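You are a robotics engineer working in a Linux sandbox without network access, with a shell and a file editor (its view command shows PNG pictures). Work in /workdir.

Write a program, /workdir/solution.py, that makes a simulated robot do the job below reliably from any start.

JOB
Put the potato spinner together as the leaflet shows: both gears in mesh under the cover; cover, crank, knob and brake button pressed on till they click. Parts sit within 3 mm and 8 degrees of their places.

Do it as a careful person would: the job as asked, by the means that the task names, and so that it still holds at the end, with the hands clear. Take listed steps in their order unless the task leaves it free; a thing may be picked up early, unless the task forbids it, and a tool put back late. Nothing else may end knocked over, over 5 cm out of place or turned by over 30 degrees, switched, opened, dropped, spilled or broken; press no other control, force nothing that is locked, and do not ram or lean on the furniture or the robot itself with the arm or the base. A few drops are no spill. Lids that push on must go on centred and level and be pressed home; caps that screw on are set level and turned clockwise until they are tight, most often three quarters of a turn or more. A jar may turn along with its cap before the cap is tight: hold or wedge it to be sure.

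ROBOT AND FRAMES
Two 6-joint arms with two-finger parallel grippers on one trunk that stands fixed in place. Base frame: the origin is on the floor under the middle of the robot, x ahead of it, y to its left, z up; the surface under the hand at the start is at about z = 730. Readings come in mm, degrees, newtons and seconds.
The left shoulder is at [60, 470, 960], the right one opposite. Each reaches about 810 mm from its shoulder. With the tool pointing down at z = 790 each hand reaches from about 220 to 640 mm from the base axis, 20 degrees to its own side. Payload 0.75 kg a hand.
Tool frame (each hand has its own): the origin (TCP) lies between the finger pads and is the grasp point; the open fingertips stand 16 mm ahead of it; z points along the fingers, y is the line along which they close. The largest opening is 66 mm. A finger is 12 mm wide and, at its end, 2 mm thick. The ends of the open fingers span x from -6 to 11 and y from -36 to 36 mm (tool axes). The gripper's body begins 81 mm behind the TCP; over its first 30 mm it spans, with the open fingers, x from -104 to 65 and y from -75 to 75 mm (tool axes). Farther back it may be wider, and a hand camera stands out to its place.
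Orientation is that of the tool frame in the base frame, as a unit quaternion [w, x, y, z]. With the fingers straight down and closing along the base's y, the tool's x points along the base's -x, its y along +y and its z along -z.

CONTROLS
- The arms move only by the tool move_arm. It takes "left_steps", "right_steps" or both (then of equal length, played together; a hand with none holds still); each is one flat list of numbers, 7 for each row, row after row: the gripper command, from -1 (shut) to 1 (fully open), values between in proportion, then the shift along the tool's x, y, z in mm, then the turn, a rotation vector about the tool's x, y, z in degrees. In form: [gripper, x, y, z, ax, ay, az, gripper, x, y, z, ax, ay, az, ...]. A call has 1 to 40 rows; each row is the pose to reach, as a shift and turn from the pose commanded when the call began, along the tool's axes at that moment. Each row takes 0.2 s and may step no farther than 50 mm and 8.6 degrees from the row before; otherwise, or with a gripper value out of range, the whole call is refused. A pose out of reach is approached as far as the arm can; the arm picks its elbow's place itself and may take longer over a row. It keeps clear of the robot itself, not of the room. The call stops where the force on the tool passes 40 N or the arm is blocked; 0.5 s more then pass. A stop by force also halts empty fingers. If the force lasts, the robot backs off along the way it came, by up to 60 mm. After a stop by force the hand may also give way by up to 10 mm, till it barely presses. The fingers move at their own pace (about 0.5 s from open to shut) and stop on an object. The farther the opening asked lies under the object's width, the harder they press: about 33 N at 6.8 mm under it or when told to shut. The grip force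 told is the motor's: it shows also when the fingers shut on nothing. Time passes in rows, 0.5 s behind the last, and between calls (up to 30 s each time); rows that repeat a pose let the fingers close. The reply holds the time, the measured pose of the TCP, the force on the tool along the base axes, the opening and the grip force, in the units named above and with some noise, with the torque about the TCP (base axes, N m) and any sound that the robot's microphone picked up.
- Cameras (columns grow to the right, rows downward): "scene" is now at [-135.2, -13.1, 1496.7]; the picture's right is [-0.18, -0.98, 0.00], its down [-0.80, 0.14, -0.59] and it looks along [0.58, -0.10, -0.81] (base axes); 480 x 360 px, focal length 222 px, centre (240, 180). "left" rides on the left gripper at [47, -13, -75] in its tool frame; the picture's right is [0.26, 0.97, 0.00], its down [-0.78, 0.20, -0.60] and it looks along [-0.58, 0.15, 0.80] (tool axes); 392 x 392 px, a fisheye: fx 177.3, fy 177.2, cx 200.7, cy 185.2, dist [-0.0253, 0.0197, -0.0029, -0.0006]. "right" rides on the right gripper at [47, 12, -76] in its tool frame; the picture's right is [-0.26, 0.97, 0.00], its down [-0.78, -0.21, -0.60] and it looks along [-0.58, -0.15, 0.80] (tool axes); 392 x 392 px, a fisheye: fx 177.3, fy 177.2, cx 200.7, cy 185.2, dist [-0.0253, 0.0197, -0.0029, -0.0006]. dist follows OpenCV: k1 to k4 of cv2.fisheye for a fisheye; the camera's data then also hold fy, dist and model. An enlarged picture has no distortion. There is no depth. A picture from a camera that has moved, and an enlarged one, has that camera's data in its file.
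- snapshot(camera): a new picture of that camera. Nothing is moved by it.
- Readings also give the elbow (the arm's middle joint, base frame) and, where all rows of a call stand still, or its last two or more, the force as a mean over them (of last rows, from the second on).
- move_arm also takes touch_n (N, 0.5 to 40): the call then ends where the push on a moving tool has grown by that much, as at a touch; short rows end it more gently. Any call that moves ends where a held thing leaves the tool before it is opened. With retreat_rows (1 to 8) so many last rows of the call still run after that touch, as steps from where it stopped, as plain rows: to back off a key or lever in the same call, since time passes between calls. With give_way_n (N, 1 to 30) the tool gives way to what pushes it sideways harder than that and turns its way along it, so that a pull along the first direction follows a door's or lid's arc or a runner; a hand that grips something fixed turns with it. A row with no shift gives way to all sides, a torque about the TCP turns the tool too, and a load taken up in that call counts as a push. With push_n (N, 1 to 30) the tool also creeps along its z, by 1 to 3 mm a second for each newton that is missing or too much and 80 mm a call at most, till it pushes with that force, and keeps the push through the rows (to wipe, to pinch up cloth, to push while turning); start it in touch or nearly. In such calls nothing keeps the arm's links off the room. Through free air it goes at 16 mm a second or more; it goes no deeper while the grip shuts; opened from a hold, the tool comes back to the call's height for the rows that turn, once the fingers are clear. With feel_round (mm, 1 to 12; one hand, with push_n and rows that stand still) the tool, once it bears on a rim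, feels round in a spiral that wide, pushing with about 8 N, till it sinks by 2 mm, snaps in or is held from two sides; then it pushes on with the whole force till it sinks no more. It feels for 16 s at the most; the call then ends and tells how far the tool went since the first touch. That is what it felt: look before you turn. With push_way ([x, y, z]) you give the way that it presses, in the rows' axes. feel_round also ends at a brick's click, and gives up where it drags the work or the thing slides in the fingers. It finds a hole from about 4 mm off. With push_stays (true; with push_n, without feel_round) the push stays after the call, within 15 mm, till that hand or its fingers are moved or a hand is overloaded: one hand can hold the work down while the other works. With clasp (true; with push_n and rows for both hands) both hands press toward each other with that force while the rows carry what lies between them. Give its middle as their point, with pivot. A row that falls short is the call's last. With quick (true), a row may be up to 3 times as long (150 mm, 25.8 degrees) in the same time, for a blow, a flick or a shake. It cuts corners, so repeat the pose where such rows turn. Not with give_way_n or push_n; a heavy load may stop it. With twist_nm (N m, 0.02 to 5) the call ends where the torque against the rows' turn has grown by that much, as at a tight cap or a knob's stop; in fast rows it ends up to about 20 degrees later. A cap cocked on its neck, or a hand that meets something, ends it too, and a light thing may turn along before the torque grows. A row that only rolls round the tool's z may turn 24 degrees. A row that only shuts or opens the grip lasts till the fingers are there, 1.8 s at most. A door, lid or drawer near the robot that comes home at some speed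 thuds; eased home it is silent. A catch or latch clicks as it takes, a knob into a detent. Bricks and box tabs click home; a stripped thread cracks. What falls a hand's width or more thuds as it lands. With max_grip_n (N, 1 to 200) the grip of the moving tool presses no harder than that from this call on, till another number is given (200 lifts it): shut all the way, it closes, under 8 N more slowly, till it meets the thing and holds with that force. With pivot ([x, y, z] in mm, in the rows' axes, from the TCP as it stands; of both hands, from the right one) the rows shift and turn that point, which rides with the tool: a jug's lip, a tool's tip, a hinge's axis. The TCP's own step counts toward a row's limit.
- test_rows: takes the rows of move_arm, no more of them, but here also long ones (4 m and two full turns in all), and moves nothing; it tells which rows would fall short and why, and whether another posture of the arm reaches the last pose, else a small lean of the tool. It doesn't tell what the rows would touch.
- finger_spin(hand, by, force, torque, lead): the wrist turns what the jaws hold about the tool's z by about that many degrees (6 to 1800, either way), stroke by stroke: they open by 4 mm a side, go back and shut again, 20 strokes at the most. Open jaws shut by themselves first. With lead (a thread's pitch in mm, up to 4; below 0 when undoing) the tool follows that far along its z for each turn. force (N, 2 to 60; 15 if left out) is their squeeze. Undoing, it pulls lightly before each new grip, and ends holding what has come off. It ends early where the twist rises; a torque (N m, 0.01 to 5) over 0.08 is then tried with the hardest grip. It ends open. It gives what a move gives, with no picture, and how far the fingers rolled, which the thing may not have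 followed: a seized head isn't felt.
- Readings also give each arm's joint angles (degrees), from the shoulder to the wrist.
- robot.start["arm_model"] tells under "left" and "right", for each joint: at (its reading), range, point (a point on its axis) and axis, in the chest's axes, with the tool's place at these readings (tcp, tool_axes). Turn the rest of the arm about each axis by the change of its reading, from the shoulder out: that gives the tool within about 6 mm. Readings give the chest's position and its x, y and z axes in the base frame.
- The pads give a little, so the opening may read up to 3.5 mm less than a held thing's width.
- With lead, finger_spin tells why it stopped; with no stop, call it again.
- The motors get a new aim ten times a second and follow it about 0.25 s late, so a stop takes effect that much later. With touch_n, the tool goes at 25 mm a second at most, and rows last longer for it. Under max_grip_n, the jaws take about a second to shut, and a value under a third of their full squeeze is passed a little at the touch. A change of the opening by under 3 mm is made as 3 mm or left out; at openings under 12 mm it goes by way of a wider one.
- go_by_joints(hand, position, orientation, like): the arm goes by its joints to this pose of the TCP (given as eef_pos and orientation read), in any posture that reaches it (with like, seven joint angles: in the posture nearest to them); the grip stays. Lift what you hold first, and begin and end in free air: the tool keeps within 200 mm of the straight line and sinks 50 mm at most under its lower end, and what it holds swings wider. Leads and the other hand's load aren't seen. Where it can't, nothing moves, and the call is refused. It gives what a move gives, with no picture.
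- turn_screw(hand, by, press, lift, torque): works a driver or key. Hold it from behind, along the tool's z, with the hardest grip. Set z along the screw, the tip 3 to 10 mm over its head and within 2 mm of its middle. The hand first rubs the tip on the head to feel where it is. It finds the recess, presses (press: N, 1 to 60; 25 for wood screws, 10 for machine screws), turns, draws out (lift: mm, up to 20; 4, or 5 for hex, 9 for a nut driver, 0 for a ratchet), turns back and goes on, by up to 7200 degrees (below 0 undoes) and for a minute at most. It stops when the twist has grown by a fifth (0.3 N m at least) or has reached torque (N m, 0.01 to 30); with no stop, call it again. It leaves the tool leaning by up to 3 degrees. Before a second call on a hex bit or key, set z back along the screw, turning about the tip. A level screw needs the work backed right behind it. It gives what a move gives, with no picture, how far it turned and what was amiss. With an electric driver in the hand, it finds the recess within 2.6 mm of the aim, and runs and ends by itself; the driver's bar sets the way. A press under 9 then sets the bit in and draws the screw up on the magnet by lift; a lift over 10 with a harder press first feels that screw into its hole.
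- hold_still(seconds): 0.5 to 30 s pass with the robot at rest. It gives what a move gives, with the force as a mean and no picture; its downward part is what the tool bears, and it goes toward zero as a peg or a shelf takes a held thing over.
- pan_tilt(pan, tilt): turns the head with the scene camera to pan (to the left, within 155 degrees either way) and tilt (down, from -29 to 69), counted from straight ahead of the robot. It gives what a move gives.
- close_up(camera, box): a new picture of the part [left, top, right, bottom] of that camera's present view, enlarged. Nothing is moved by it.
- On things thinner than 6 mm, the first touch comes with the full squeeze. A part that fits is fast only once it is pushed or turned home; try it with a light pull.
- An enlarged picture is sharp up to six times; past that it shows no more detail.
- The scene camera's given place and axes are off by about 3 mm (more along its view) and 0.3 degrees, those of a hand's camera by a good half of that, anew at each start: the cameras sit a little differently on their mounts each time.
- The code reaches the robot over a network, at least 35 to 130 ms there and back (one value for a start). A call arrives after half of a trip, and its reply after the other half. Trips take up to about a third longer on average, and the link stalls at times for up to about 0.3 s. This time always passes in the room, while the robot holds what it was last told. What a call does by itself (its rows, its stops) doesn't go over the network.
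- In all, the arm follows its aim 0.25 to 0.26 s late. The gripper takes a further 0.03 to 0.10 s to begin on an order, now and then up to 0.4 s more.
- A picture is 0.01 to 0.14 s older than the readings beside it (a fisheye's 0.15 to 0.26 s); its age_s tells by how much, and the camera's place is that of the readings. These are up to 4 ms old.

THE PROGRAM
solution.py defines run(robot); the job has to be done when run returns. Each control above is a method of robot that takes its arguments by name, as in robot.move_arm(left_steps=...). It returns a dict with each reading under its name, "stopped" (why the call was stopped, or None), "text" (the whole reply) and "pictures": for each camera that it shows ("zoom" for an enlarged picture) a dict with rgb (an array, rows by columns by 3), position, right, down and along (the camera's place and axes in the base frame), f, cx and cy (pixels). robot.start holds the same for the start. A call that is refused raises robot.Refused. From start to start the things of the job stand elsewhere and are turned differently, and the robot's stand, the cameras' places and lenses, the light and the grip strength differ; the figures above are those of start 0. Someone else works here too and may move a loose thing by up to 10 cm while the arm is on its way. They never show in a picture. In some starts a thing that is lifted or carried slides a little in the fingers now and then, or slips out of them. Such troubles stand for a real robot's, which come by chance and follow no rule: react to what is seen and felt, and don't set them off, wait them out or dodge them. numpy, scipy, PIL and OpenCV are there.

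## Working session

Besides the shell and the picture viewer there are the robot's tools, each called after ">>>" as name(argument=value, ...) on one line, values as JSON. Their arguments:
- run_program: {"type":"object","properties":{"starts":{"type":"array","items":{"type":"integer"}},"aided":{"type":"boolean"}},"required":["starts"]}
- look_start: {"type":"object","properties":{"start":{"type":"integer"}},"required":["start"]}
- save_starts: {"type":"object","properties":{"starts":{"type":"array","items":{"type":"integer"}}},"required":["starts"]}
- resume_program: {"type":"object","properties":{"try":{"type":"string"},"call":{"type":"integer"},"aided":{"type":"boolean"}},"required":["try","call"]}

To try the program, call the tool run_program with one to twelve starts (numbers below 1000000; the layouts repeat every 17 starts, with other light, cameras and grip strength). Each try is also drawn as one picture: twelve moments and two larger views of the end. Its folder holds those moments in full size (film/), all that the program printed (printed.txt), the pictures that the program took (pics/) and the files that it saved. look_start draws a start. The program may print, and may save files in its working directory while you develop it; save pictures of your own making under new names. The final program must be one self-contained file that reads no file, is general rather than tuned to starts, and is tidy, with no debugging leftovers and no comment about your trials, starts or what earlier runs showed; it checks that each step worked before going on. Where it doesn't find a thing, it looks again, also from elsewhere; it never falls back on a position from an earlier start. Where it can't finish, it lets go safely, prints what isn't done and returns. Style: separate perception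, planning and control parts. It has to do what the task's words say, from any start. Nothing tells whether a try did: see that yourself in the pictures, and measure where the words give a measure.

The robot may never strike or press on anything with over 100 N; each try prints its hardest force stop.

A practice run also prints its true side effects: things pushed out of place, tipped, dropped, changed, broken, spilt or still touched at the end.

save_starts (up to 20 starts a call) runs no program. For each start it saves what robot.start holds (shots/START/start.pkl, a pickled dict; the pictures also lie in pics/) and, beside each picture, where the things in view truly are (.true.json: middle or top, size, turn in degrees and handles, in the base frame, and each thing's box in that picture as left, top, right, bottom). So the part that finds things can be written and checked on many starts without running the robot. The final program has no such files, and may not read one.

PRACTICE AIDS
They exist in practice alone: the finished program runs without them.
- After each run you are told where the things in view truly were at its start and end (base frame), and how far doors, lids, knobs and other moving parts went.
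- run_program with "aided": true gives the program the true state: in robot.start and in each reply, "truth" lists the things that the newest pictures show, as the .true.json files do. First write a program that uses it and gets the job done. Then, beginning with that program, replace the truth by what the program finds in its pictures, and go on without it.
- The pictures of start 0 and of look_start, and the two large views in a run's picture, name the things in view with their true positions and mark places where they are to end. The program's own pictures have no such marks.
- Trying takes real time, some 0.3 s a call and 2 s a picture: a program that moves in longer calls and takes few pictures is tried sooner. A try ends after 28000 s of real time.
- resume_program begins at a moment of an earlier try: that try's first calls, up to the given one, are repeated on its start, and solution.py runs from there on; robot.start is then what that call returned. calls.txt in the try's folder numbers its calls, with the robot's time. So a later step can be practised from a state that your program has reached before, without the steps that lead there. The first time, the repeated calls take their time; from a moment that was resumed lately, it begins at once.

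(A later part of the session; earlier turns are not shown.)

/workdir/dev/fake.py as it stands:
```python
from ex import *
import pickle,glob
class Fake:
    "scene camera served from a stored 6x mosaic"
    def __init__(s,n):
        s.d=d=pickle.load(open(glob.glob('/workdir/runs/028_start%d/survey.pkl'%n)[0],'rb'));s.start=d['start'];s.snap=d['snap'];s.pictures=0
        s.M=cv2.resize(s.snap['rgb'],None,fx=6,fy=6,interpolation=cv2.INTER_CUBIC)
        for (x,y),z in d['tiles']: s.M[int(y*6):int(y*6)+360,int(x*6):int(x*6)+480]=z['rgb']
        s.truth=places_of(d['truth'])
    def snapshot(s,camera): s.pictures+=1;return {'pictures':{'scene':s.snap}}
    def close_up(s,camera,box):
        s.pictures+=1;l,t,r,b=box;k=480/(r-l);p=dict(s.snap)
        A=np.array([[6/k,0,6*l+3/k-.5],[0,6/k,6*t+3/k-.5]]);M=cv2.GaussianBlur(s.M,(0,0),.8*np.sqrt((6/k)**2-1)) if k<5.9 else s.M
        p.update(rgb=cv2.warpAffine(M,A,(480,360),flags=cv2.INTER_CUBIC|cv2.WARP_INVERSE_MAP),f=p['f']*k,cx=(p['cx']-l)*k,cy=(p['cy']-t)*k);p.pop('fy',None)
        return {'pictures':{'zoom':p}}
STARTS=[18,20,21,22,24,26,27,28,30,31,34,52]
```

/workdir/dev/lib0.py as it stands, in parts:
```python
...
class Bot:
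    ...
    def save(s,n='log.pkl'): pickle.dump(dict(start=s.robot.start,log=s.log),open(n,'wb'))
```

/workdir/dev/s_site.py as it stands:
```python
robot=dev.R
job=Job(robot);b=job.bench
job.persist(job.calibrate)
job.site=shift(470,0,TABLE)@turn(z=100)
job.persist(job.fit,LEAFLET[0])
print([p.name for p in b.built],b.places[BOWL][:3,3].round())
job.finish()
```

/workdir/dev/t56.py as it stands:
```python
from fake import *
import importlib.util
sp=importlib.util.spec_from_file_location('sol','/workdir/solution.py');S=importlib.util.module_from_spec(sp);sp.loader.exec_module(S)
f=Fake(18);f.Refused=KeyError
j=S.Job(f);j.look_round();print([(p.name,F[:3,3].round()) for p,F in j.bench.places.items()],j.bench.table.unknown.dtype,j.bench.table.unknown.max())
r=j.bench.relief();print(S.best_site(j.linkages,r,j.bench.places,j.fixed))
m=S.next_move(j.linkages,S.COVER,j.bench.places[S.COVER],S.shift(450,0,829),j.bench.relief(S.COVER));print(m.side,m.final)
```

```bash
cd /workdir; grep -v "^      " $(ls -d runs/05*_start253 | tail -1)/out.txt | tail -32 | cut -c1-170
```

```text
55 scene recognise brake button v40 score 0.52 n 70 share 1.00 [ 338.  -143.4  740.9] tilt [-50.4  27.3] yaw -38.7
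55 scene recognise brake button v41 score 0.53 n 75 share 1.00 [ 327.6 -138.7  753. ] tilt [ 0.4 -0.1] yaw -172.5
SITE [470.   0.] 100.0
MOVE crank left final w26 3.7 [322.8  15.6 750.3] tilt [ 9.1 -4.5] yaw 153.4 > [319.5 210.1 750.1] tilt [-9.6 -2.6] yaw 15.0
58 l sight crank v42 score 0.69 n 371 share 1.00 [322.2  13.9 730.9] tilt [0.2 0.2] yaw 138.9 d [-1.1 -1.4  0.7 -0.2  0.4  0.5]
66 l sight crank v43 score 0.70 n 515 share 1.00 [322.9  13.8 730.7] tilt [0.1 0.1] yaw 138.8 d [ 0.3 -0.  -0.1  0.  -0.1  0. ]
   down [-0.4 -0.4 -0.5 -0.1 -0.1  0.1] [-3.  6.  3.]
   gap 24.7
80 l held crank v44 score 0.76 n 458 [322.5  14.4 755. ] tilt [-0.1  0.2] yaw 139.6 d [-0.8 -0.2  0.6 -0.  -0.1  0.4] gap 24.7
83 l held crank v45 score 0.77 n 455 [318.4 202.8 772.1] tilt [-1.3  1.6] yaw -0.2 d [-1.8  0.1  0.1  0.   0.  -0. ] gap 24.7
108 LOOK v46 t 163 cpu 16
MOVE bowl left final w3 0.1 [407.6  58.6 820. ] tilt [ 5.7 -1. ] yaw -96.7 > [455.8  89.2 817.9] tilt [ 1.  -5.9] yaw -170.0
111 l sight bowl v47 score 0.70 n 390 share 0.81 [497.3  43.9 729.9] tilt [ 0.3 -0.3] yaw 8.3 d [ 0.6 -2.3 -1.8  0.6  0.1  0. ]
118 l sight bowl v48 score 0.67 n 356 share 0.67 [497.7  43.8 729.4] tilt [ 0.1 -0.2] yaw 8.5 d [ 0.1 -0.3 -0.6  0.  -0.1  0. ]
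   down [ 0.5 -0.4  0.7  0.3 -0.1 -0. ] [-0. -1.  3.]
   gap 2.6
133 l held bowl v49 score 0.72 n 332 [490.5  42.9 749.3] tilt [3.5 0.4] yaw 84.4 d [-7.7 -3.2  0.9 -0.8  3.2  0.4] gap 2.6
135 l held bowl v50 score 0.70 n 323 [473.5  -6.3 776.8] tilt [-2.9 -1.4] yaw 9.8 d [-0.8  0.2  0.8  2.3 -1.4  0.1] gap 2.6
MOVE basket left final w23 1.2 [525.5 343.5 804.4] tilt [17.1  9.1] yaw -152.2 > [471.9  -0.5 814.6] tilt [ 12.6 -15. ] yaw 130.0
154 l sight bowl v51 score 0.64 n 453 share 0.90 [475.5  -4.2 729.6] tilt [-0.  -0.5] yaw 100.0 d [ 2.1 -1.8 -0.4  0.5 -0.   0. ]
156 l sight basket v52 score 0.79 n 1486 share 0.97 [527.7 343.7 729.7] tilt [ 0.3 -0. ] yaw 88.9 d [ 0.4 -0.9 -1.1  0.1  0.1  1.1]
164 l sight basket v53 score 0.75 n 1632 share 0.93 [527.4 343.2 729.7] tilt [ 0.3 -0.1] yaw 88.9 d [-0.4 -0.5 -0.   0.   0.   0. ]
   down [ 0.5 -0.6 -0.7  0.2 -0.6  0. ] [-5.  3.  2.]
   gap 21.1
178 l held basket v54 score 0.71 n 1580 [526.6 343.7 749.9] tilt [ 0.2 -0.1] yaw -0.6 d [ 0.5 -1.4 -0.2 -0.2  0.1 -0. ] gap 21.1
181 l held basket v55 score 0.68 n 1564 [480.8  -0.7 867.2] tilt [-1.3  0.3] yaw -79.0 d [-0.6 -0.3  0.3 -0.1 -0.1  0. ] gap 21.1
192 l held basket v56 score 0.68 n 1574 [475.3  -4.  759.9] tilt [ 0.3 -0.1] yaw -80.2 d [ 0.1 -0.5 -0.4 -0.2 -0.1 -0.1] gap 21.1
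208 l held basket v57 score 0.69 n 1568 [476.2  -5.2 741.6] tilt [-0.   0.2] yaw -80.0 d [-0.5  0.4  0.3  0.5  0.4 -0.1] gap 21.1
   INSERTED basket [ 0.7 -0.8  0.8 -0.2 -0.  -0.2]
218 l sight basket v58 score 0.68 n 2319 share 0.96 [476.3  -4.8 741.4] tilt [-0.2  0.7] yaw 100.0 d [ 0.8 -0.4  0.7 -0.7 -0.2 -0.1]
   REVIEW basket [ 0.   0.   0.4 -0.7 -0.2 -0. ] bowl [474, 0] y34 t0 z730 | basket [475, 0] y101 t0 z741
END 224 t 297 cpu 20 MB 319 bowl [474, 0] y34 t0 z730 | basket [475, 0] y101 t0 z741 | lid [536, -234] y13 t0 z730 | small gear [314, -64] y12 t0 z730 | large gear [304, 
```

```bash
cd /workdir; python dev/build.py && python dev/lint.py | grep -v ^unused; cp solution.py dev/final_058.py; cp -r src src_058; diff solution.py dev/final_051.py; grep -n "dev\.\|truth\|open(\|pickle\|trial\|start [0-9]" solution.py; head -20 solution.py; (cd dev; timeout 300 python t56.py 2>&1 | tail -2)
```

```text
undefined self top
attrs never read []
long [] False 2070
1699d1698
< PRESSES = [(26, 0), (33, 4), (36, 6), (36, 8)]  # force and wiggle, one after the other till a part clicks
1968c1967
<         if link.snaps or any(self.press(step, most, wiggle) for most, wiggle in PRESSES):
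---
>         if link.snaps or any(self.press(step, most) for most in (26, 33, 36)):
1978,1980c1977,1978
<     def press(self, step, most, wiggle=0.0):
<         """Presses on a part with the tips of the shut fingers, with at most this force. Tells whether it clicked.
<         They first `wiggle` the cover by so many mm, as the rim of its hole can rest on the large gear's boss."""
---
>     def press(self, step, most):
>         """Presses on a part with the tips of the shut fingers, with at most this force. Tells whether it clicked."""
1996,1997d1993
<         if wiggle and step.part is COVER:
<             arm.stir(wiggle, 0.0)
"""Puts the potato spinner together as its leaflet shows.

The head camera finds the parts, and models of their shapes are fitted to close-ups from the hands' cameras.
The bowl is set where both arms reach it; then each part is lowered onto its seat by sight and touch,
checked, and, where the leaflet says so, pressed till it clicks. At last the crank is turned to point outward.
After any setback the hands are freed, the table is looked over anew and the step is begun again.
"""

import copy

import cv2
import numpy as np
from scipy.optimize import least_squares
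from scipy.spatial.transform import Rotation

# ============================================================================
# Geometry. Poses are 4 x 4 matrices; lengths are in mm and angles in degrees.
# ============================================================================

UP = np.array([0.0, 0.0, 1.0])
[340.  70. 730.]
left False
```

>>> run_program(starts=[311,312,313,314,315,316,317,318,319,320,321,322])

```text
start 311: the program ran to its end; ended at 1216 s after 1014 calls; force stops 0; side effects: none; picture: runs/058_start311/film.png
truly, at the start (base frame, mm): spinner bowl middle [596.0, 103.0, 777.0], turned -89.0 degrees; spinner basket middle [615.0, 367.0, 782.0], turned -10.0 degrees; spinner lid middle [654.0, -156.0, 749.0], turned -90.0 degrees; small gear middle [414.0, -150.0, 738.0], turned 76.0 degrees; large gear middle [406.0, 105.0, 747.0], turned 157.0 degrees; gear cover middle [454.0, 336.0, 742.0], turned 100.0 degrees; spinner crank middle [490.0, -65.0, 744.0], turned -153.0 degrees; crank knob middle [510.0, -258.0, 743.0], turned -93.0 degrees; brake button middle [497.0, -162.0, 742.0], turned -177.0 degrees; yellow silk gerbera middle [485.0, -412.0, 759.0], turned 106.0 degrees
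truly, at the end (base frame, mm): spinner bowl middle [450.0, 13.0, 777.0], turned -157.0 degrees; spinner basket middle [450.0, 13.0, 793.0], turned -90.0 degrees; spinner lid middle [450.0, 13.0, 835.0], turned -89.0 degrees; large gear middle [451.0, -33.0, 849.0], turned 1.0 degrees; gear cover middle [451.0, -17.0, 841.0], turned -91.0 degrees; spinner crank middle [451.0, -55.0, 868.0], turned -89.0 degrees; crank knob middle [452.0, -80.0, 882.0], turned -60.0 degrees; yellow silk gerbera middle [430.0, -472.0, 759.0], turned -74.0 degrees; yellow silk gerbera middle [485.0, -412.0, 759.0], turned 106.0 degrees; yellow silk gerbera middle [540.0, -472.0, 759.0], turned -74.0 degrees; wooden flower rest middle [540.0, -442.0, 746.0], turned -90.0 degrees; yellow silk gerbera middle [595.0, -412.0, 759.0], turned 106.0 degrees; marble foot middle [550.0, -685.0, 745.0], turned 0.0 degrees; yellow silk gerbera middle [650.0, -472.0, 759.0], turned -74.0 degrees; glass flower tube middle [420.0, -828.0, 785.0], turned -90.0 degrees; glass flower tube middle [480.0, -828.0, 785.0], turned -90.0 degrees
Setback: the small gear is not where it was.
The spinner is together.

start 312: the program ran to its end; ended at 1272 s after 1035 calls; force stops 0; side effects: none; picture: runs/058_start312/film.png
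truly, at the start (base frame, mm): spinner bowl middle [489.0, 74.0, 777.0], turned -88.0 degrees; spinner basket middle [503.0, 301.0, 782.0], turned -119.0 degrees; spinner lid middle [490.0, -191.0, 749.0], turned 1.0 degrees; small gear middle [346.0, 9.0, 738.0], turned 3.0 degrees; large gear middle [339.0, 145.0, 747.0], turned 82.0 degrees; gear cover middle [312.0, 270.0, 742.0], turned -73.0 degrees; spinner crank middle [339.0, -58.0, 744.0], turned 152.0 degrees; crank knob middle [342.0, -184.0, 743.0], turned -58.0 degrees; brake button middle [310.0, -270.0, 742.0], turned 133.0 degrees; yellow silk gerbera middle [385.0, -412.0, 759.0], turned 106.0 degrees; yellow silk gerbera middle [495.0, -412.0, 759.0], turned 106.0 degrees; wooden flower rest middle [440.0, -442.0, 746.0], turned -90.0 degrees; yellow silk gerbera middle [330.0, -472.0, 759.0], turned -74.0 degrees; yellow silk gerbera middle [440.0, -472.0, 759.0], turned -74.0 degrees
truly, at the end (base frame, mm): spinner bowl middle [345.0, -22.0, 777.0], turned -110.0 degrees; spinner basket middle [345.0, -22.0, 793.0], turned -101.0 degrees; spinner lid middle [346.0, -22.0, 835.0], turned 78.0 degrees; gear cover middle [353.0, 7.0, 841.0], turned 80.0 degrees; spinner crank middle [361.0, 44.0, 868.0], turned 78.0 degrees; crank knob middle [366.0, 69.0, 882.0], turned -92.0 degrees; brake button middle [404.0, -47.0, 841.0], turned 44.0 degrees; yellow silk gerbera middle [330.0, -472.0, 759.0], turned -74.0 degrees; yellow silk gerbera middle [440.0, -472.0, 759.0], turned -74.0 degrees; yellow silk gerbera middle [385.0, -412.0, 759.0], turned 106.0 degrees; wooden flower rest middle [440.0, -442.0, 746.0], turned -90.0 degrees; yellow silk gerbera middle [495.0, -412.0, 759.0],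 turned 106.0 degrees; yellow silk gerbera middle [550.0, -472.0, 759.0], turned -74.0 degrees; marble foot middle [450.0, -685.0, 745.0], turned 0.0 degrees; glass flower tube middle [320.0, -828.0, 785.0], turned -90.0 degrees; glass flower tube middle [380.0, -828.0, 785.0], turned -90.0 degrees
The spinner is together.

start 313: the program ran to its end; ended at 1213 s after 981 calls; force stops 0; side effects: none; picture: runs/058_start313/film.png
truly, at the start (base frame, mm): spinner bowl middle [578.0, 76.0, 777.0], turned -86.0 degrees; spinner basket middle [573.0, 362.0, 782.0], turned -93.0 degrees; spinner lid middle [540.0, -177.0, 749.0], turned -168.0 degrees; small gear middle [569.0, 219.0, 738.0], turned 133.0 degrees; large gear middle [422.0, 133.0, 747.0], turned -178.0 degrees; gear cover middle [374.0, 268.0, 742.0], turned 130.0 degrees; spinner crank middle [334.0, -143.0, 744.0], turned -52.0 degrees; crank knob middle [348.0, 55.0, 743.0], turned -95.0 degrees; brake button middle [304.0, 166.0, 742.0], turned 21.0 degrees; yellow silk gerbera middle [435.0, -412.0, 759.0], turned 106.0 degrees; yellow silk gerbera middle [545.0, -412.0, 759.0], turned 106.0 degrees
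truly, at the end (base frame, mm): spinner bowl middle [393.0, 20.0, 777.0], turned -136.0 degrees; spinner basket middle [393.0, 21.0, 793.0], turned 149.0 degrees; spinner lid middle [394.0, 21.0, 835.0], turned -119.0 degrees; gear cover middle [380.0, -6.0, 841.0], turned -121.0 degrees; spinner crank middle [362.0, -38.0, 868.0], turned -119.0 degrees; crank knob middle [349.0, -61.0, 882.0], turned -117.0 degrees; brake button middle [346.0, 61.0, 841.0], turned -8.0 degrees; yellow silk gerbera middle [380.0, -472.0, 759.0], turned -74.0 degrees; yellow silk gerbera middle [490.0, -472.0, 759.0], turned -74.0 degrees; yellow silk gerbera middle [435.0, -412.0, 759.0], turned 106.0 degrees; wooden flower rest middle [490.0, -442.0, 746.0], turned -90.0 degrees; yellow silk gerbera middle [545.0, -412.0, 759.0], turned 106.0 degrees; yellow silk gerbera middle [600.0, -472.0, 759.0], turned -74.0 degrees; marble foot middle [500.0, -685.0, 745.0], turned 0.0 degrees; glass flower tube middle [370.0, -828.0, 785.0], turned -90.0 degrees; glass flower tube middle [430.0, -828.0, 785.0], turned -90.0 degrees
Setback: the knob is not where it was.
The spinner is together.

start 314: the program ran to its end; ended at 1125 s after 922 calls; force stops 0; side effects: none; picture: runs/058_start314/film.png
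truly, at the start (base frame, mm): spinner bowl middle [505.0, 115.0, 777.0], turned -104.0 degrees; spinner basket middle [520.0, 369.0, 782.0], turned 6.0 degrees; spinner lid middle [596.0, -163.0, 749.0], turned -88.0 degrees; small gear middle [273.0, 110.0, 738.0], turned -77.0 degrees; large gear middle [304.0, 196.0, 747.0], turned -96.0 degrees; gear cover middle [324.0, 307.0, 742.0], turned 87.0 degrees; spinner crank middle [412.0, -183.0, 744.0], turned -66.0 degrees; crank knob middle [428.0, -37.0, 743.0], turned -75.0 degrees; brake button middle [298.0, 29.0, 742.0], turned 136.0 degrees; yellow silk gerbera middle [385.0, -412.0, 759.0], turned 106.0 degrees; yellow silk gerbera middle [495.0, -412.0, 759.0], turned 106.0 degrees
truly, at the end (base frame, mm): spinner bowl middle [444.0, -1.0, 777.0], turned -152.0 degrees; spinner basket middle [444.0, 0.0, 793.0], turned 21.0 degrees; spinner lid middle [445.0, 0.0, 835.0], turned -69.0 degrees; large gear middle [462.0, -42.0, 849.0], turned 20.0 degrees; gear cover middle [457.0, -28.0, 841.0], turned -71.0 degrees; spinner crank middle [470.0, -62.0, 868.0], turned -70.0 degrees; crank knob middle [478.0, -86.0, 882.0], turned -76.0 degrees; brake button middle [383.0, -11.0, 841.0], turned -168.0 degrees; yellow silk gerbera middle [330.0, -472.0, 759.0], turned -74.0 degrees; yellow silk gerbera middle [440.0, -472.0, 759.0], turned -74.0 degrees; yellow silk gerbera middle [385.0, -412.0, 759.0], turned 106.0 degrees; wooden flower rest middle [440.0, -442.0, 746.0], turned -90.0 degrees; yellow silk gerbera middle [495.0, -412.0, 759.0], turned 106.0 degrees; yellow silk gerbera middle [550.0, -472.0, 759.0], turned -74.0 degrees; marble foot middle [450.0, -685.0, 745.0], turned 0.0 degrees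; glass flower tube middle [320.0, -828.0, 785.0], turned -90.0 degrees
The spinner is together.

start 315: the program ran to its end; ended at 1183 s after 947 calls; force stops 0; side effects: none; picture: runs/058_start315/film.png
truly, at the start (base frame, mm): spinner bowl middle [507.0, 53.0, 777.0], turned -19.0 degrees; spinner basket middle [542.0, 286.0, 782.0], turned -88.0 degrees; spinner lid middle [531.0, -196.0, 749.0], turned -91.0 degrees; small gear middle [314.0, -341.0, 738.0], turned -12.0 degrees; large gear middle [313.0, 159.0, 747.0], turned -49.0 degrees; gear cover middle [321.0, 302.0, 742.0], turned -151.0 degrees; spinner crank middle [340.0, -154.0, 744.0], turned -105.0 degrees; crank knob middle [348.0, 42.0, 743.0], turned 100.0 degrees; brake button middle [362.0, -277.0, 742.0], turned -96.0 degrees; yellow silk gerbera middle [385.0, -462.0, 759.0], turned 106.0 degrees; yellow silk gerbera middle [495.0, -462.0, 759.0], turned 106.0 degrees; wooden flower rest middle [440.0, -492.0, 746.0], turned -90.0 degrees
truly, at the end (base frame, mm): spinner bowl middle [416.0, 8.0, 777.0], turned -105.0 degrees; spinner basket middle [417.0, 8.0, 793.0], turned -94.0 degrees; spinner lid middle [418.0, 9.0, 835.0], turned 0.0 degrees; gear cover middle [448.0, 8.0, 841.0], turned 1.0 degrees; spinner crank middle [485.0, 9.0, 868.0], turned 2.0 degrees; crank knob middle [511.0, 10.0, 882.0], turned -101.0 degrees; brake button middle [405.0, -53.0, 841.0], turned 60.0 degrees; yellow silk gerbera middle [330.0, -522.0, 759.0], turned -74.0 degrees; yellow silk gerbera middle [385.0, -462.0, 759.0], turned 106.0 degrees; yellow silk gerbera middle [440.0, -522.0, 759.0], turned -74.0 degrees; wooden flower rest middle [440.0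, -492.0, 746.0], turned -90.0 degrees; yellow silk gerbera middle [495.0, -462.0, 759.0], turned 106.0 degrees; yellow silk gerbera middle [550.0, -522.0, 759.0], turned -74.0 degrees; marble foot middle [450.0, -735.0, 745.0], turned 0.0 degrees
The spinner is together.

start 316: the program ran to its end; ended at 1319 s after 1018 calls; force stops 0; side effects: none; picture: runs/058_start316/film.png
truly, at the start (base frame, mm): spinner bowl middle [586.0, 109.0, 777.0], turned 85.0 degrees; spinner basket middle [566.0, 357.0, 782.0], turned 178.0 degrees; spinner lid middle [540.0, -123.0, 749.0], turned 93.0 degrees; small gear middle [342.0, -143.0, 738.0], turned -140.0 degrees; large gear middle [421.0, 238.0, 747.0], turned -109.0 degrees; gear cover middle [373.0, 374.0, 742.0], turned 136.0 degrees; spinner crank middle [438.0, 92.0, 744.0], turned -71.0 degrees; crank knob middle [379.0, 87.0, 743.0], turned 53.0 degrees; brake button middle [381.0, 19.0, 742.0], turned 7.0 degrees; yellow silk gerbera middle [435.0, -412.0, 759.0], turned 106.0 degrees; yellow silk gerbera middle [545.0, -412.0, 759.0], turned 106.0 degrees; wooden flower rest middle [490.0, -442.0, 746.0], turned -90.0 degrees
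truly, at the end (base frame, mm): spinner bowl middle [388.0, 36.0, 777.0], turned 176.0 degrees; spinner basket middle [388.0, 36.0, 793.0], turned -69.0 degrees; spinner lid middle [388.0, 36.0, 835.0], turned 111.0 degrees; gear cover middle [377.0, 65.0, 841.0], turned 111.0 degrees; spinner crank middle [364.0, 100.0, 868.0], turned 111.0 degrees; crank knob middle [355.0, 124.0, 882.0], turned -52.0 degrees; brake button middle [450.0, 48.0, 841.0], turned 148.0 degrees; yellow silk gerbera middle [380.0, -472.0, 759.0], turned -74.0 degrees; yellow silk gerbera middle [490.0, -472.0, 759.0], turned -74.0 degrees; yellow silk gerbera middle [435.0, -412.0, 759.0], turned 106.0 degrees; wooden flower rest middle [490.0, -442.0, 746.0], turned -90.0 degrees; yellow silk gerbera middle [545.0, -412.0, 759.0], turned 106.0 degrees; marble foot middle [500.0, -685.0, 745.0], turned 0.0 degrees; yellow silk gerbera middle [600.0, -472.0, 759.0], turned -74.0 degrees; glass flower tube middle [370.0, -828.0, 785.0], turned -90.0 degrees; glass flower tube middle [430.0, -828.0, 785.0], turned -90.0 degrees
Setback: the crank is not where it was.
The spinner is together.

start 317: the program ran to its end; ended at 1385 s after 1106 calls; force stops 0; side effects: none; picture: runs/058_start317/film.png
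truly, at the start (base frame, mm): spinner bowl middle [473.0, 72.0, 777.0], turned -92.0 degrees; spinner basket middle [515.0, 314.0, 782.0], turned -133.0 degrees; spinner lid middle [473.0, -140.0, 749.0], turned -92.0 degrees; small gear middle [321.0, -181.0, 738.0], turned 8.0 degrees; large gear middle [313.0, 115.0, 747.0], turned 143.0 degrees; gear cover middle [305.0, 332.0, 742.0], turned -44.0 degrees; spinner crank middle [298.0, -53.0, 744.0], turned 154.0 degrees; crank knob middle [328.0, -241.0, 743.0], turned 8.0 degrees; brake button middle [544.0, -337.0, 742.0], turned -100.0 degrees; yellow silk gerbera middle [385.0, -462.0, 759.0], turned 106.0 degrees; yellow silk gerbera middle [495.0, -462.0, 759.0], turned 106.0 degrees; wooden flower rest middle [440.0, -492.0, 746.0], turned -90.0 degrees; yellow silk gerbera middle [330.0, -522.0, 759.0], turned -74.0 degrees
truly, at the end (base frame, mm): spinner bowl middle [350.0, 58.0, 777.0], turned -157.0 degrees; spinner basket middle [351.0, 58.0, 793.0], turned -150.0 degrees; spinner lid middle [351.0, 59.0, 835.0], turned 32.0 degrees; gear cover middle [377.0, 75.0, 841.0], turned 33.0 degrees; spinner crank middle [409.0, 94.0, 868.0], turned 32.0 degrees; crank knob middle [431.0, 108.0, 882.0], turned -137.0 degrees; brake button middle [374.0, 0.0, 841.0], turned -1.0 degrees; yellow silk gerbera middle [330.0, -522.0, 759.0], turned -74.0 degrees; yellow silk gerbera middle [385.0, -462.0, 759.0], turned 106.0 degrees; yellow silk gerbera middle [440.0, -522.0, 759.0], turned -74.0 degrees; wooden flower rest middle [440.0, -492.0, 746.0], turned -90.0 degrees; yellow silk gerbera middle [495.0, -462.0, 759.0], turned 106.0 degrees; yellow silk gerbera middle [550.0, -522.0, 759.0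], turned -74.0 degrees; marble foot middle [450.0, -735.0, 745.0], turned 0.0 degrees
Setback: the small gear does not go on.
The spinner is together.

start 318: the program ran to its end; ended at 1250 s after 1004 calls; force stops 0; side effects: none; picture: runs/058_start318/film.png
truly, at the start (base frame, mm): spinner bowl middle [494.0, 43.0, 777.0], turned -16.0 degrees; spinner basket middle [541.0, 292.0, 782.0], turned -173.0 degrees; spinner lid middle [547.0, -232.0, 749.0], turned -11.0 degrees; small gear middle [250.0, 91.0, 738.0], turned 13.0 degrees; large gear middle [273.0, 229.0, 747.0], turned -75.0 degrees; gear cover middle [280.0, 346.0, 742.0], turned -150.0 degrees; spinner crank middle [316.0, -205.0, 744.0], turned 37.0 degrees; crank knob middle [316.0, 7.0, 743.0], turned -144.0 degrees; brake button middle [306.0, 114.0, 742.0], turned 27.0 degrees; yellow silk gerbera middle [385.0, -462.0, 759.0], turned 106.0 degrees; yellow silk gerbera middle [495.0, -462.0, 759.0], turned 106.0 degrees
truly, at the end (base frame, mm): spinner bowl middle [380.0, -30.0, 777.0], turned -89.0 degrees; spinner basket middle [380.0, -29.0, 793.0], turned 70.0 degrees; spinner lid middle [381.0, -30.0, 835.0], turned 160.0 degrees; gear cover middle [353.0, -19.0, 841.0], turned 162.0 degrees; spinner crank middle [318.0, -6.0, 868.0], turned 159.0 degrees; crank knob middle [294.0, 3.0, 882.0], turned 178.0 degrees; brake button middle [413.0, 24.0, 841.0], turned 35.0 degrees; yellow silk gerbera middle [330.0, -522.0, 759.0], turned -74.0 degrees; yellow silk gerbera middle [385.0, -462.0, 759.0], turned 106.0 degrees; yellow silk gerbera middle [440.0, -522.0, 759.0], turned -74.0 degrees; wooden flower rest middle [440.0, -492.0,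 746.0], turned -90.0 degrees; yellow silk gerbera middle [495.0, -462.0, 759.0], turned 106.0 degrees; yellow silk gerbera middle [550.0, -522.0, 759.0], turned -74.0 degrees; marble foot middle [450.0, -735.0, 745.0], turned 0.0 degrees
Setback: the small gear is not where it was.
The spinner is together.

start 319: the program ran to its end; ended at 1303 s after 1022 calls; force stops 0; side effects: none; picture: runs/058_start319/film.png
truly, at the start (base frame, mm): spinner bowl middle [572.0, -8.0, 777.0], turned -83.0 degrees; spinner basket middle [555.0, 221.0, 782.0], turned -102.0 degrees; spinner lid middle [577.0, -226.0, 749.0], turned 93.0 degrees; small gear middle [420.0, 15.0, 738.0], turned 101.0 degrees; large gear middle [378.0, 100.0, 747.0], turned -89.0 degrees; gear cover middle [367.0, 256.0, 742.0], turned 18.0 degrees; spinner crank middle [382.0, -116.0, 744.0], turned 78.0 degrees; crank knob middle [378.0, -287.0, 743.0], turned 174.0 degrees; brake button middle [395.0, -357.0, 742.0], turned -48.0 degrees; yellow silk gerbera middle [435.0, -512.0, 759.0], turned 106.0 degrees; yellow silk gerbera middle [545.0, -512.0, 759.0], turned 106.0 degrees; wooden flower rest middle [490.0, -542.0, 746.0], turned -90.0 degrees; yellow silk gerbera middle [490.0, -572.0, 759.0], turned -74.0 degrees; yellow silk gerbera middle [380.0, -572.0, 759.0], turned -74.0 degrees; yellow silk gerbera middle [600.0, -572.0, 759.0], turned -74.0 degrees
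truly, at the end (base frame, mm): spinner bowl middle [391.0, 64.0, 777.0], turned -81.0 degrees; spinner basket middle [392.0, 63.0, 793.0], turned -118.0 degrees; spinner lid middle [393.0, 64.0, 835.0], turned 63.0 degrees; gear cover middle [407.0, 90.0, 841.0], turned 65.0 degrees; spinner crank middle [424.0, 123.0, 868.0], turned 61.0 degrees; crank knob middle [436.0, 146.0, 882.0], turned -94.0 degrees; brake button middle [442.0, 25.0, 841.0], turned 73.0 degrees; yellow silk gerbera middle [435.0, -512.0, 759.0], turned 106.0 degrees; yellow silk gerbera middle [380.0, -572.0, 759.0], turned -74.0 degrees; wooden flower rest middle [490.0, -542.0, 746.0], turned -90.0 degrees; yellow silk gerbera middle [490.0, -572.0, 759.0], turned -74.0 degrees; yellow silk gerbera middle [545.0, -512.0, 759.0], turned 106.0 degrees; yellow silk gerbera middle [600.0, -572.0, 759.0], turned -74.0 degrees
Setback: the basket has slid too far in the fingers.
The spinner is together.

start 320: the program ran to its end; ended at 1414 s after 1107 calls; force stops 0; side effects: none; picture: runs/058_start320/film.png
truly, at the start (base frame, mm): spinner bowl middle [558.0, 82.0, 777.0], turned -128.0 degrees; spinner basket middle [591.0, 338.0, 782.0], turned -161.0 degrees; spinner lid middle [593.0, -210.0, 749.0], turned -100.0 degrees; small gear middle [443.0, -162.0, 738.0], turned -163.0 degrees; large gear middle [352.0, 92.0, 747.0], turned 41.0 degrees; gear cover middle [382.0, 290.0, 742.0], turned 169.0 degrees; spinner crank middle [425.0, -290.0, 744.0], turned -5.0 degrees; crank knob middle [410.0, -79.0, 743.0], turned 179.0 degrees; brake button middle [328.0, -65.0, 742.0], turned -50.0 degrees; yellow silk gerbera middle [435.0, -462.0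, 759.0], turned 106.0 degrees; yellow silk gerbera middle [545.0, -462.0, 759.0], turned 106.0 degrees; wooden flower rest middle [490.0, -492.0, 746.0], turned -90.0 degrees; yellow silk gerbera middle [380.0, -522.0, 759.0], turned -74.0 degrees; yellow silk gerbera middle [490.0, -522.0, 759.0], turned -74.0 degrees
truly, at the end (base frame, mm): spinner bowl middle [406.0, 76.0, 777.0], turned -136.0 degrees; spinner basket middle [407.0, 76.0, 793.0], turned 106.0 degrees; spinner lid middle [407.0, 75.0, 835.0], turned 14.0 degrees; gear cover middle [436.0, 82.0, 841.0], turned 14.0 degrees; spinner crank middle [472.0, 91.0, 868.0], turned 14.0 degrees; crank knob middle [497.0, 97.0, 882.0], turned -132.0 degrees; brake button middle [410.0, 12.0, 841.0], turned -131.0 degrees; yellow silk gerbera middle [380.0, -522.0, 759.0], turned -74.0 degrees; yellow silk gerbera middle [435.0, -462.0, 759.0], turned 106.0 degrees; yellow silk gerbera middle [490.0, -522.0, 759.0], turned -74.0 degrees; wooden flower rest middle [490.0, -492.0, 746.0], turned -90.0 degrees; yellow silk gerbera middle [545.0, -462.0, 759.0], turned 106.0 degrees; yellow silk gerbera middle [600.0, -522.0, 759.0], turned -74.0 degrees; marble foot middle [500.0, -735.0, 745.0], turned 0.0 degrees
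The spinner is together.

start 321: the program ran to its end; ended at 1054 s after 855 calls; force stops 0; side effects: none; picture: runs/058_start321/film.png
truly, at the start (base frame, mm): spinner bowl middle [495.0, 51.0, 777.0], turned 110.0 degrees; spinner basket middle [520.0, 350.0, 782.0], turned -180.0 degrees; spinner lid middle [536.0, -234.0, 749.0], turned 13.0 degrees; small gear middle [314.0, -64.0, 738.0], turned 12.0 degrees; large gear middle [304.0, 132.0, 747.0], turned -92.0 degrees; gear cover middle [341.0, 298.0, 742.0], turned 163.0 degrees; spinner crank middle [306.0, 30.0, 744.0], turned 141.0 degrees; crank knob middle [279.0, -195.0, 743.0], turned -142.0 degrees; brake button middle [377.0, -140.0, 742.0], turned -9.0 degrees; yellow silk gerbera middle [385.0, -462.0, 759.0], turned 106.0 degrees; yellow silk gerbera middle [495.0, -462.0, 759.0], turned 106.0 degrees; wooden flower rest middle [440.0, -492.0, 746.0], turned -90.0 degrees
truly, at the end (base frame, mm): spinner bowl middle [467.0, 0.0, 777.0], turned 33.0 degrees; spinner basket middle [467.0, 0.0, 793.0], turned 102.0 degrees; spinner lid middle [467.0, -1.0, 835.0], turned 100.0 degrees; large gear middle [459.0, 44.0, 849.0], turned 8.0 degrees; gear cover middle [462.0, 29.0, 841.0], turned 101.0 degrees; spinner crank middle [456.0, 66.0, 868.0], turned 98.0 degrees; crank knob middle [453.0, 91.0, 882.0], turned -170.0 degrees; brake button middle [530.0, -2.0, 841.0], turned -75.0 degrees; yellow silk gerbera middle [330.0, -522.0, 759.0], turned -74.0 degrees; yellow silk gerbera middle [385.0, -462.0, 759.0], turned 106.0 degrees; yellow silk gerbera middle [440.0, -522.0, 759.0], turned -74.0 degrees; wooden flower rest middle [440.0, -492.0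, 746.0], turned -90.0 degrees; yellow silk gerbera middle [495.0, -462.0, 759.0], turned 106.0 degrees; yellow silk gerbera middle [550.0, -522.0, 759.0], turned -74.0 degrees; marble foot middle [450.0, -735.0, 745.0], turned 0.0 degrees
The spinner is together.

start 322: the program ran to its end; ended at 1435 s after 1100 calls; force stops 0; side effects: none; picture: runs/058_start322/film.png
truly, at the start (base frame, mm): spinner bowl middle [541.0, 146.0, 777.0], turned 165.0 degrees; spinner basket middle [571.0, 362.0, 782.0], turned -88.0 degrees; spinner lid middle [552.0, -106.0, 749.0], turned -76.0 degrees; small gear middle [377.0, -76.0, 738.0], turned 10.0 degrees; large gear middle [366.0, 232.0, 747.0], turned -93.0 degrees; gear cover middle [405.0, 395.0, 742.0], turned 78.0 degrees; spinner crank middle [341.0, -5.0, 744.0], turned 23.0 degrees; crank knob middle [343.0, -180.0, 743.0], turned 74.0 degrees; brake button middle [384.0, 118.0, 742.0], turned -162.0 degrees; yellow silk gerbera middle [435.0, -362.0, 759.0], turned 106.0 degrees; yellow silk gerbera middle [545.0, -362.0, 759.0], turned 106.0 degrees; wooden flower rest middle [490.0, -392.0, 746.0], turned -90.0 degrees
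truly, at the end (base frame, mm): spinner bowl middle [389.0, 40.0, 777.0], turned -167.0 degrees; spinner basket middle [389.0, 40.0, 793.0], turned -40.0 degrees; spinner lid middle [390.0, 40.0, 835.0], turned 49.0 degrees; gear cover middle [411.0, 62.0, 841.0], turned 52.0 degrees; spinner crank middle [435.0, 91.0, 868.0], turned 49.0 degrees; crank knob middle [451.0, 110.0, 882.0], turned -158.0 degrees; brake button middle [429.0, -10.0, 841.0], turned 53.0 degrees; yellow silk gerbera middle [380.0, -422.0, 759.0], turned -74.0 degrees; yellow silk gerbera middle [490.0, -422.0, 759.0], turned -74.0 degrees; wooden flower rest middle [490.0, -392.0, 746.0], turned -90.0 degrees; yellow silk gerbera middle [435.0, -362.0, 759.0], turned 106.0 degrees; marble foot middle [500.0, -635.0, 745.0], turned 0.0 degrees; glass flower tube middle [370.0, -778.0, 785.0], turned -90.0 degrees; yellow silk gerbera middle [600.0, -422.0, 759.0], turned -74.0 degrees; glass flower tube middle [430.0, -778.0, 785.0], turned -90.0 degrees; yellow silk gerbera middle [545.0, -362.0, 759.0], turned 106.0 degrees
Setback: the small gear is not where it was.
Setback: the cover has fallen out of the fingers.
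The spinner is together.
```

```bash
cd /workdir; cmp solution.py dev/final_058.py && echo same; python - <<'EOF'
import numpy as np
D={311:(450,13,-89,451,-17,-91,451,-55,-89,452,-80,np.nan,np.nan),312:(346,-22,78,353,7,80,361,44,78,366,69,404,-47),
313:(394,21,-119,380,-6,-121,362,-38,-119,349,-61,346,61),314:(445,0,-69,457,-28,-71,470,-62,-70,478,-86,383,-11),
315:(418,9,0,448,8,1,485,9,2,511,10,405,-53),316:(388,36,111,377,65,111,364,100,111,355,124,450,48),
317:(351,59,32,377,75,33,409,94,32,431,108,374,0),318:(381,-30,160,353,-19,162,318,-6,159,294,3,413,24),
319:(393,64,63,407,90,65,424,123,61,436,146,442,25),320:(407,75,14,436,82,14,472,91,14,497,97,410,12),
321:(467,-1,100,462,29,101,456,66,98,453,91,530,-2),322:(390,40,49,411,62,52,435,91,49,451,110,429,-10)}
def loc(p,o,a):
    a=np.radians(a);d=np.subtract(p,o);return np.array([d@[np.cos(a),np.sin(a)],d@[-np.sin(a),np.cos(a)]])
n=np.linalg.norm
for s,v in D.items():
    L,a=v[:2],v[2]
    print(s,'cover %.1f mm %+d | crank %.1f mm %+d | knob from lid %.1f | button %.1f'%(n(loc(v[3:5],L,a)-[30.4,0]),v[5]-a,n(loc(v[6:8],L,a)-[67.2,0]),v[8]-a,n(loc(v[9:11],L,a)-[92.2,0]),n(loc(v[11:13],L,a)-[-12.05,-62.1])))
import glob,cv2
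from PIL import Image
ims=[]
for s in D:
    fs=sorted(glob.glob('runs/058_start%d/pics/*.png'%s),key=lambda f:int(f.split('/')[-1].split('_')[0]))
    im=cv2.resize(np.array(Image.open(fs[-3]).convert('RGB')),(320,320),interpolation=cv2.INTER_AREA);cv2.putText(im,str(s),(4,18),0,.6,(255,0,255),2);ims.append(im)
Image.fromarray(np.vstack([np.hstack(ims[i:i+4]) for i in (0,4,8)])).save('pics/ends058.png')
EOF
```

```text
same
311 cover 0.6 mm -2 | crank 0.8 mm +0 | knob from lid 0.9 | button nan
312 cover 1.0 mm +2 | crank 1.1 mm +0 | knob from lid 1.2 | button 0.4
313 cover 0.8 mm -2 | crank 0.6 mm +0 | knob from lid 1.4 | button 0.8
314 cover 1.2 mm -2 | crank 1.2 mm -1 | knob from lid 0.1 | button 0.3
315 cover 1.1 mm +1 | crank 0.2 mm +2 | knob from lid 1.3 | button 1.0
316 cover 0.6 mm +0 | crank 1.3 mm +0 | knob from lid 1.9 | button 1.0
317 cover 0.2 mm +1 | crank 1.2 mm +0 | knob from lid 1.8 | button 0.3
318 cover 0.8 mm +2 | crank 1.0 mm -1 | knob from lid 1.5 | button 0.6
319 cover 1.1 mm +2 | crank 1.0 mm -2 | knob from lid 1.2 | button 0.9
320 cover 0.6 mm +0 | crank 0.3 mm +0 | knob from lid 0.6 | button 0.4
321 cover 0.3 mm +1 | crank 1.1 mm -2 | knob from lid 2.3 | button 0.3
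322 cover 1.4 mm +3 | crank 1.0 mm +0 | knob from lid 0.7 | button 0.2
```

View /workdir/pics/ends058.png

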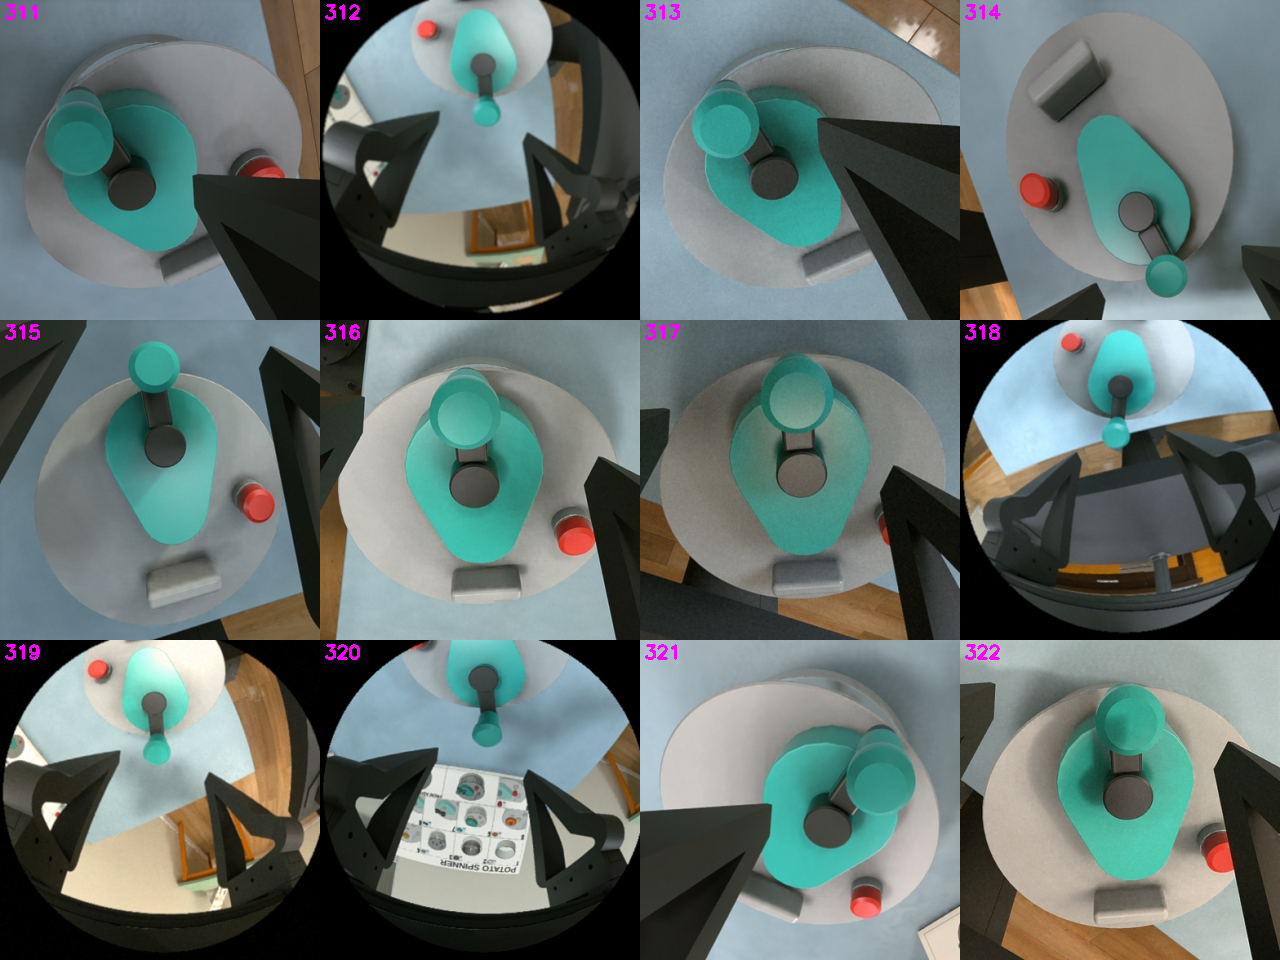

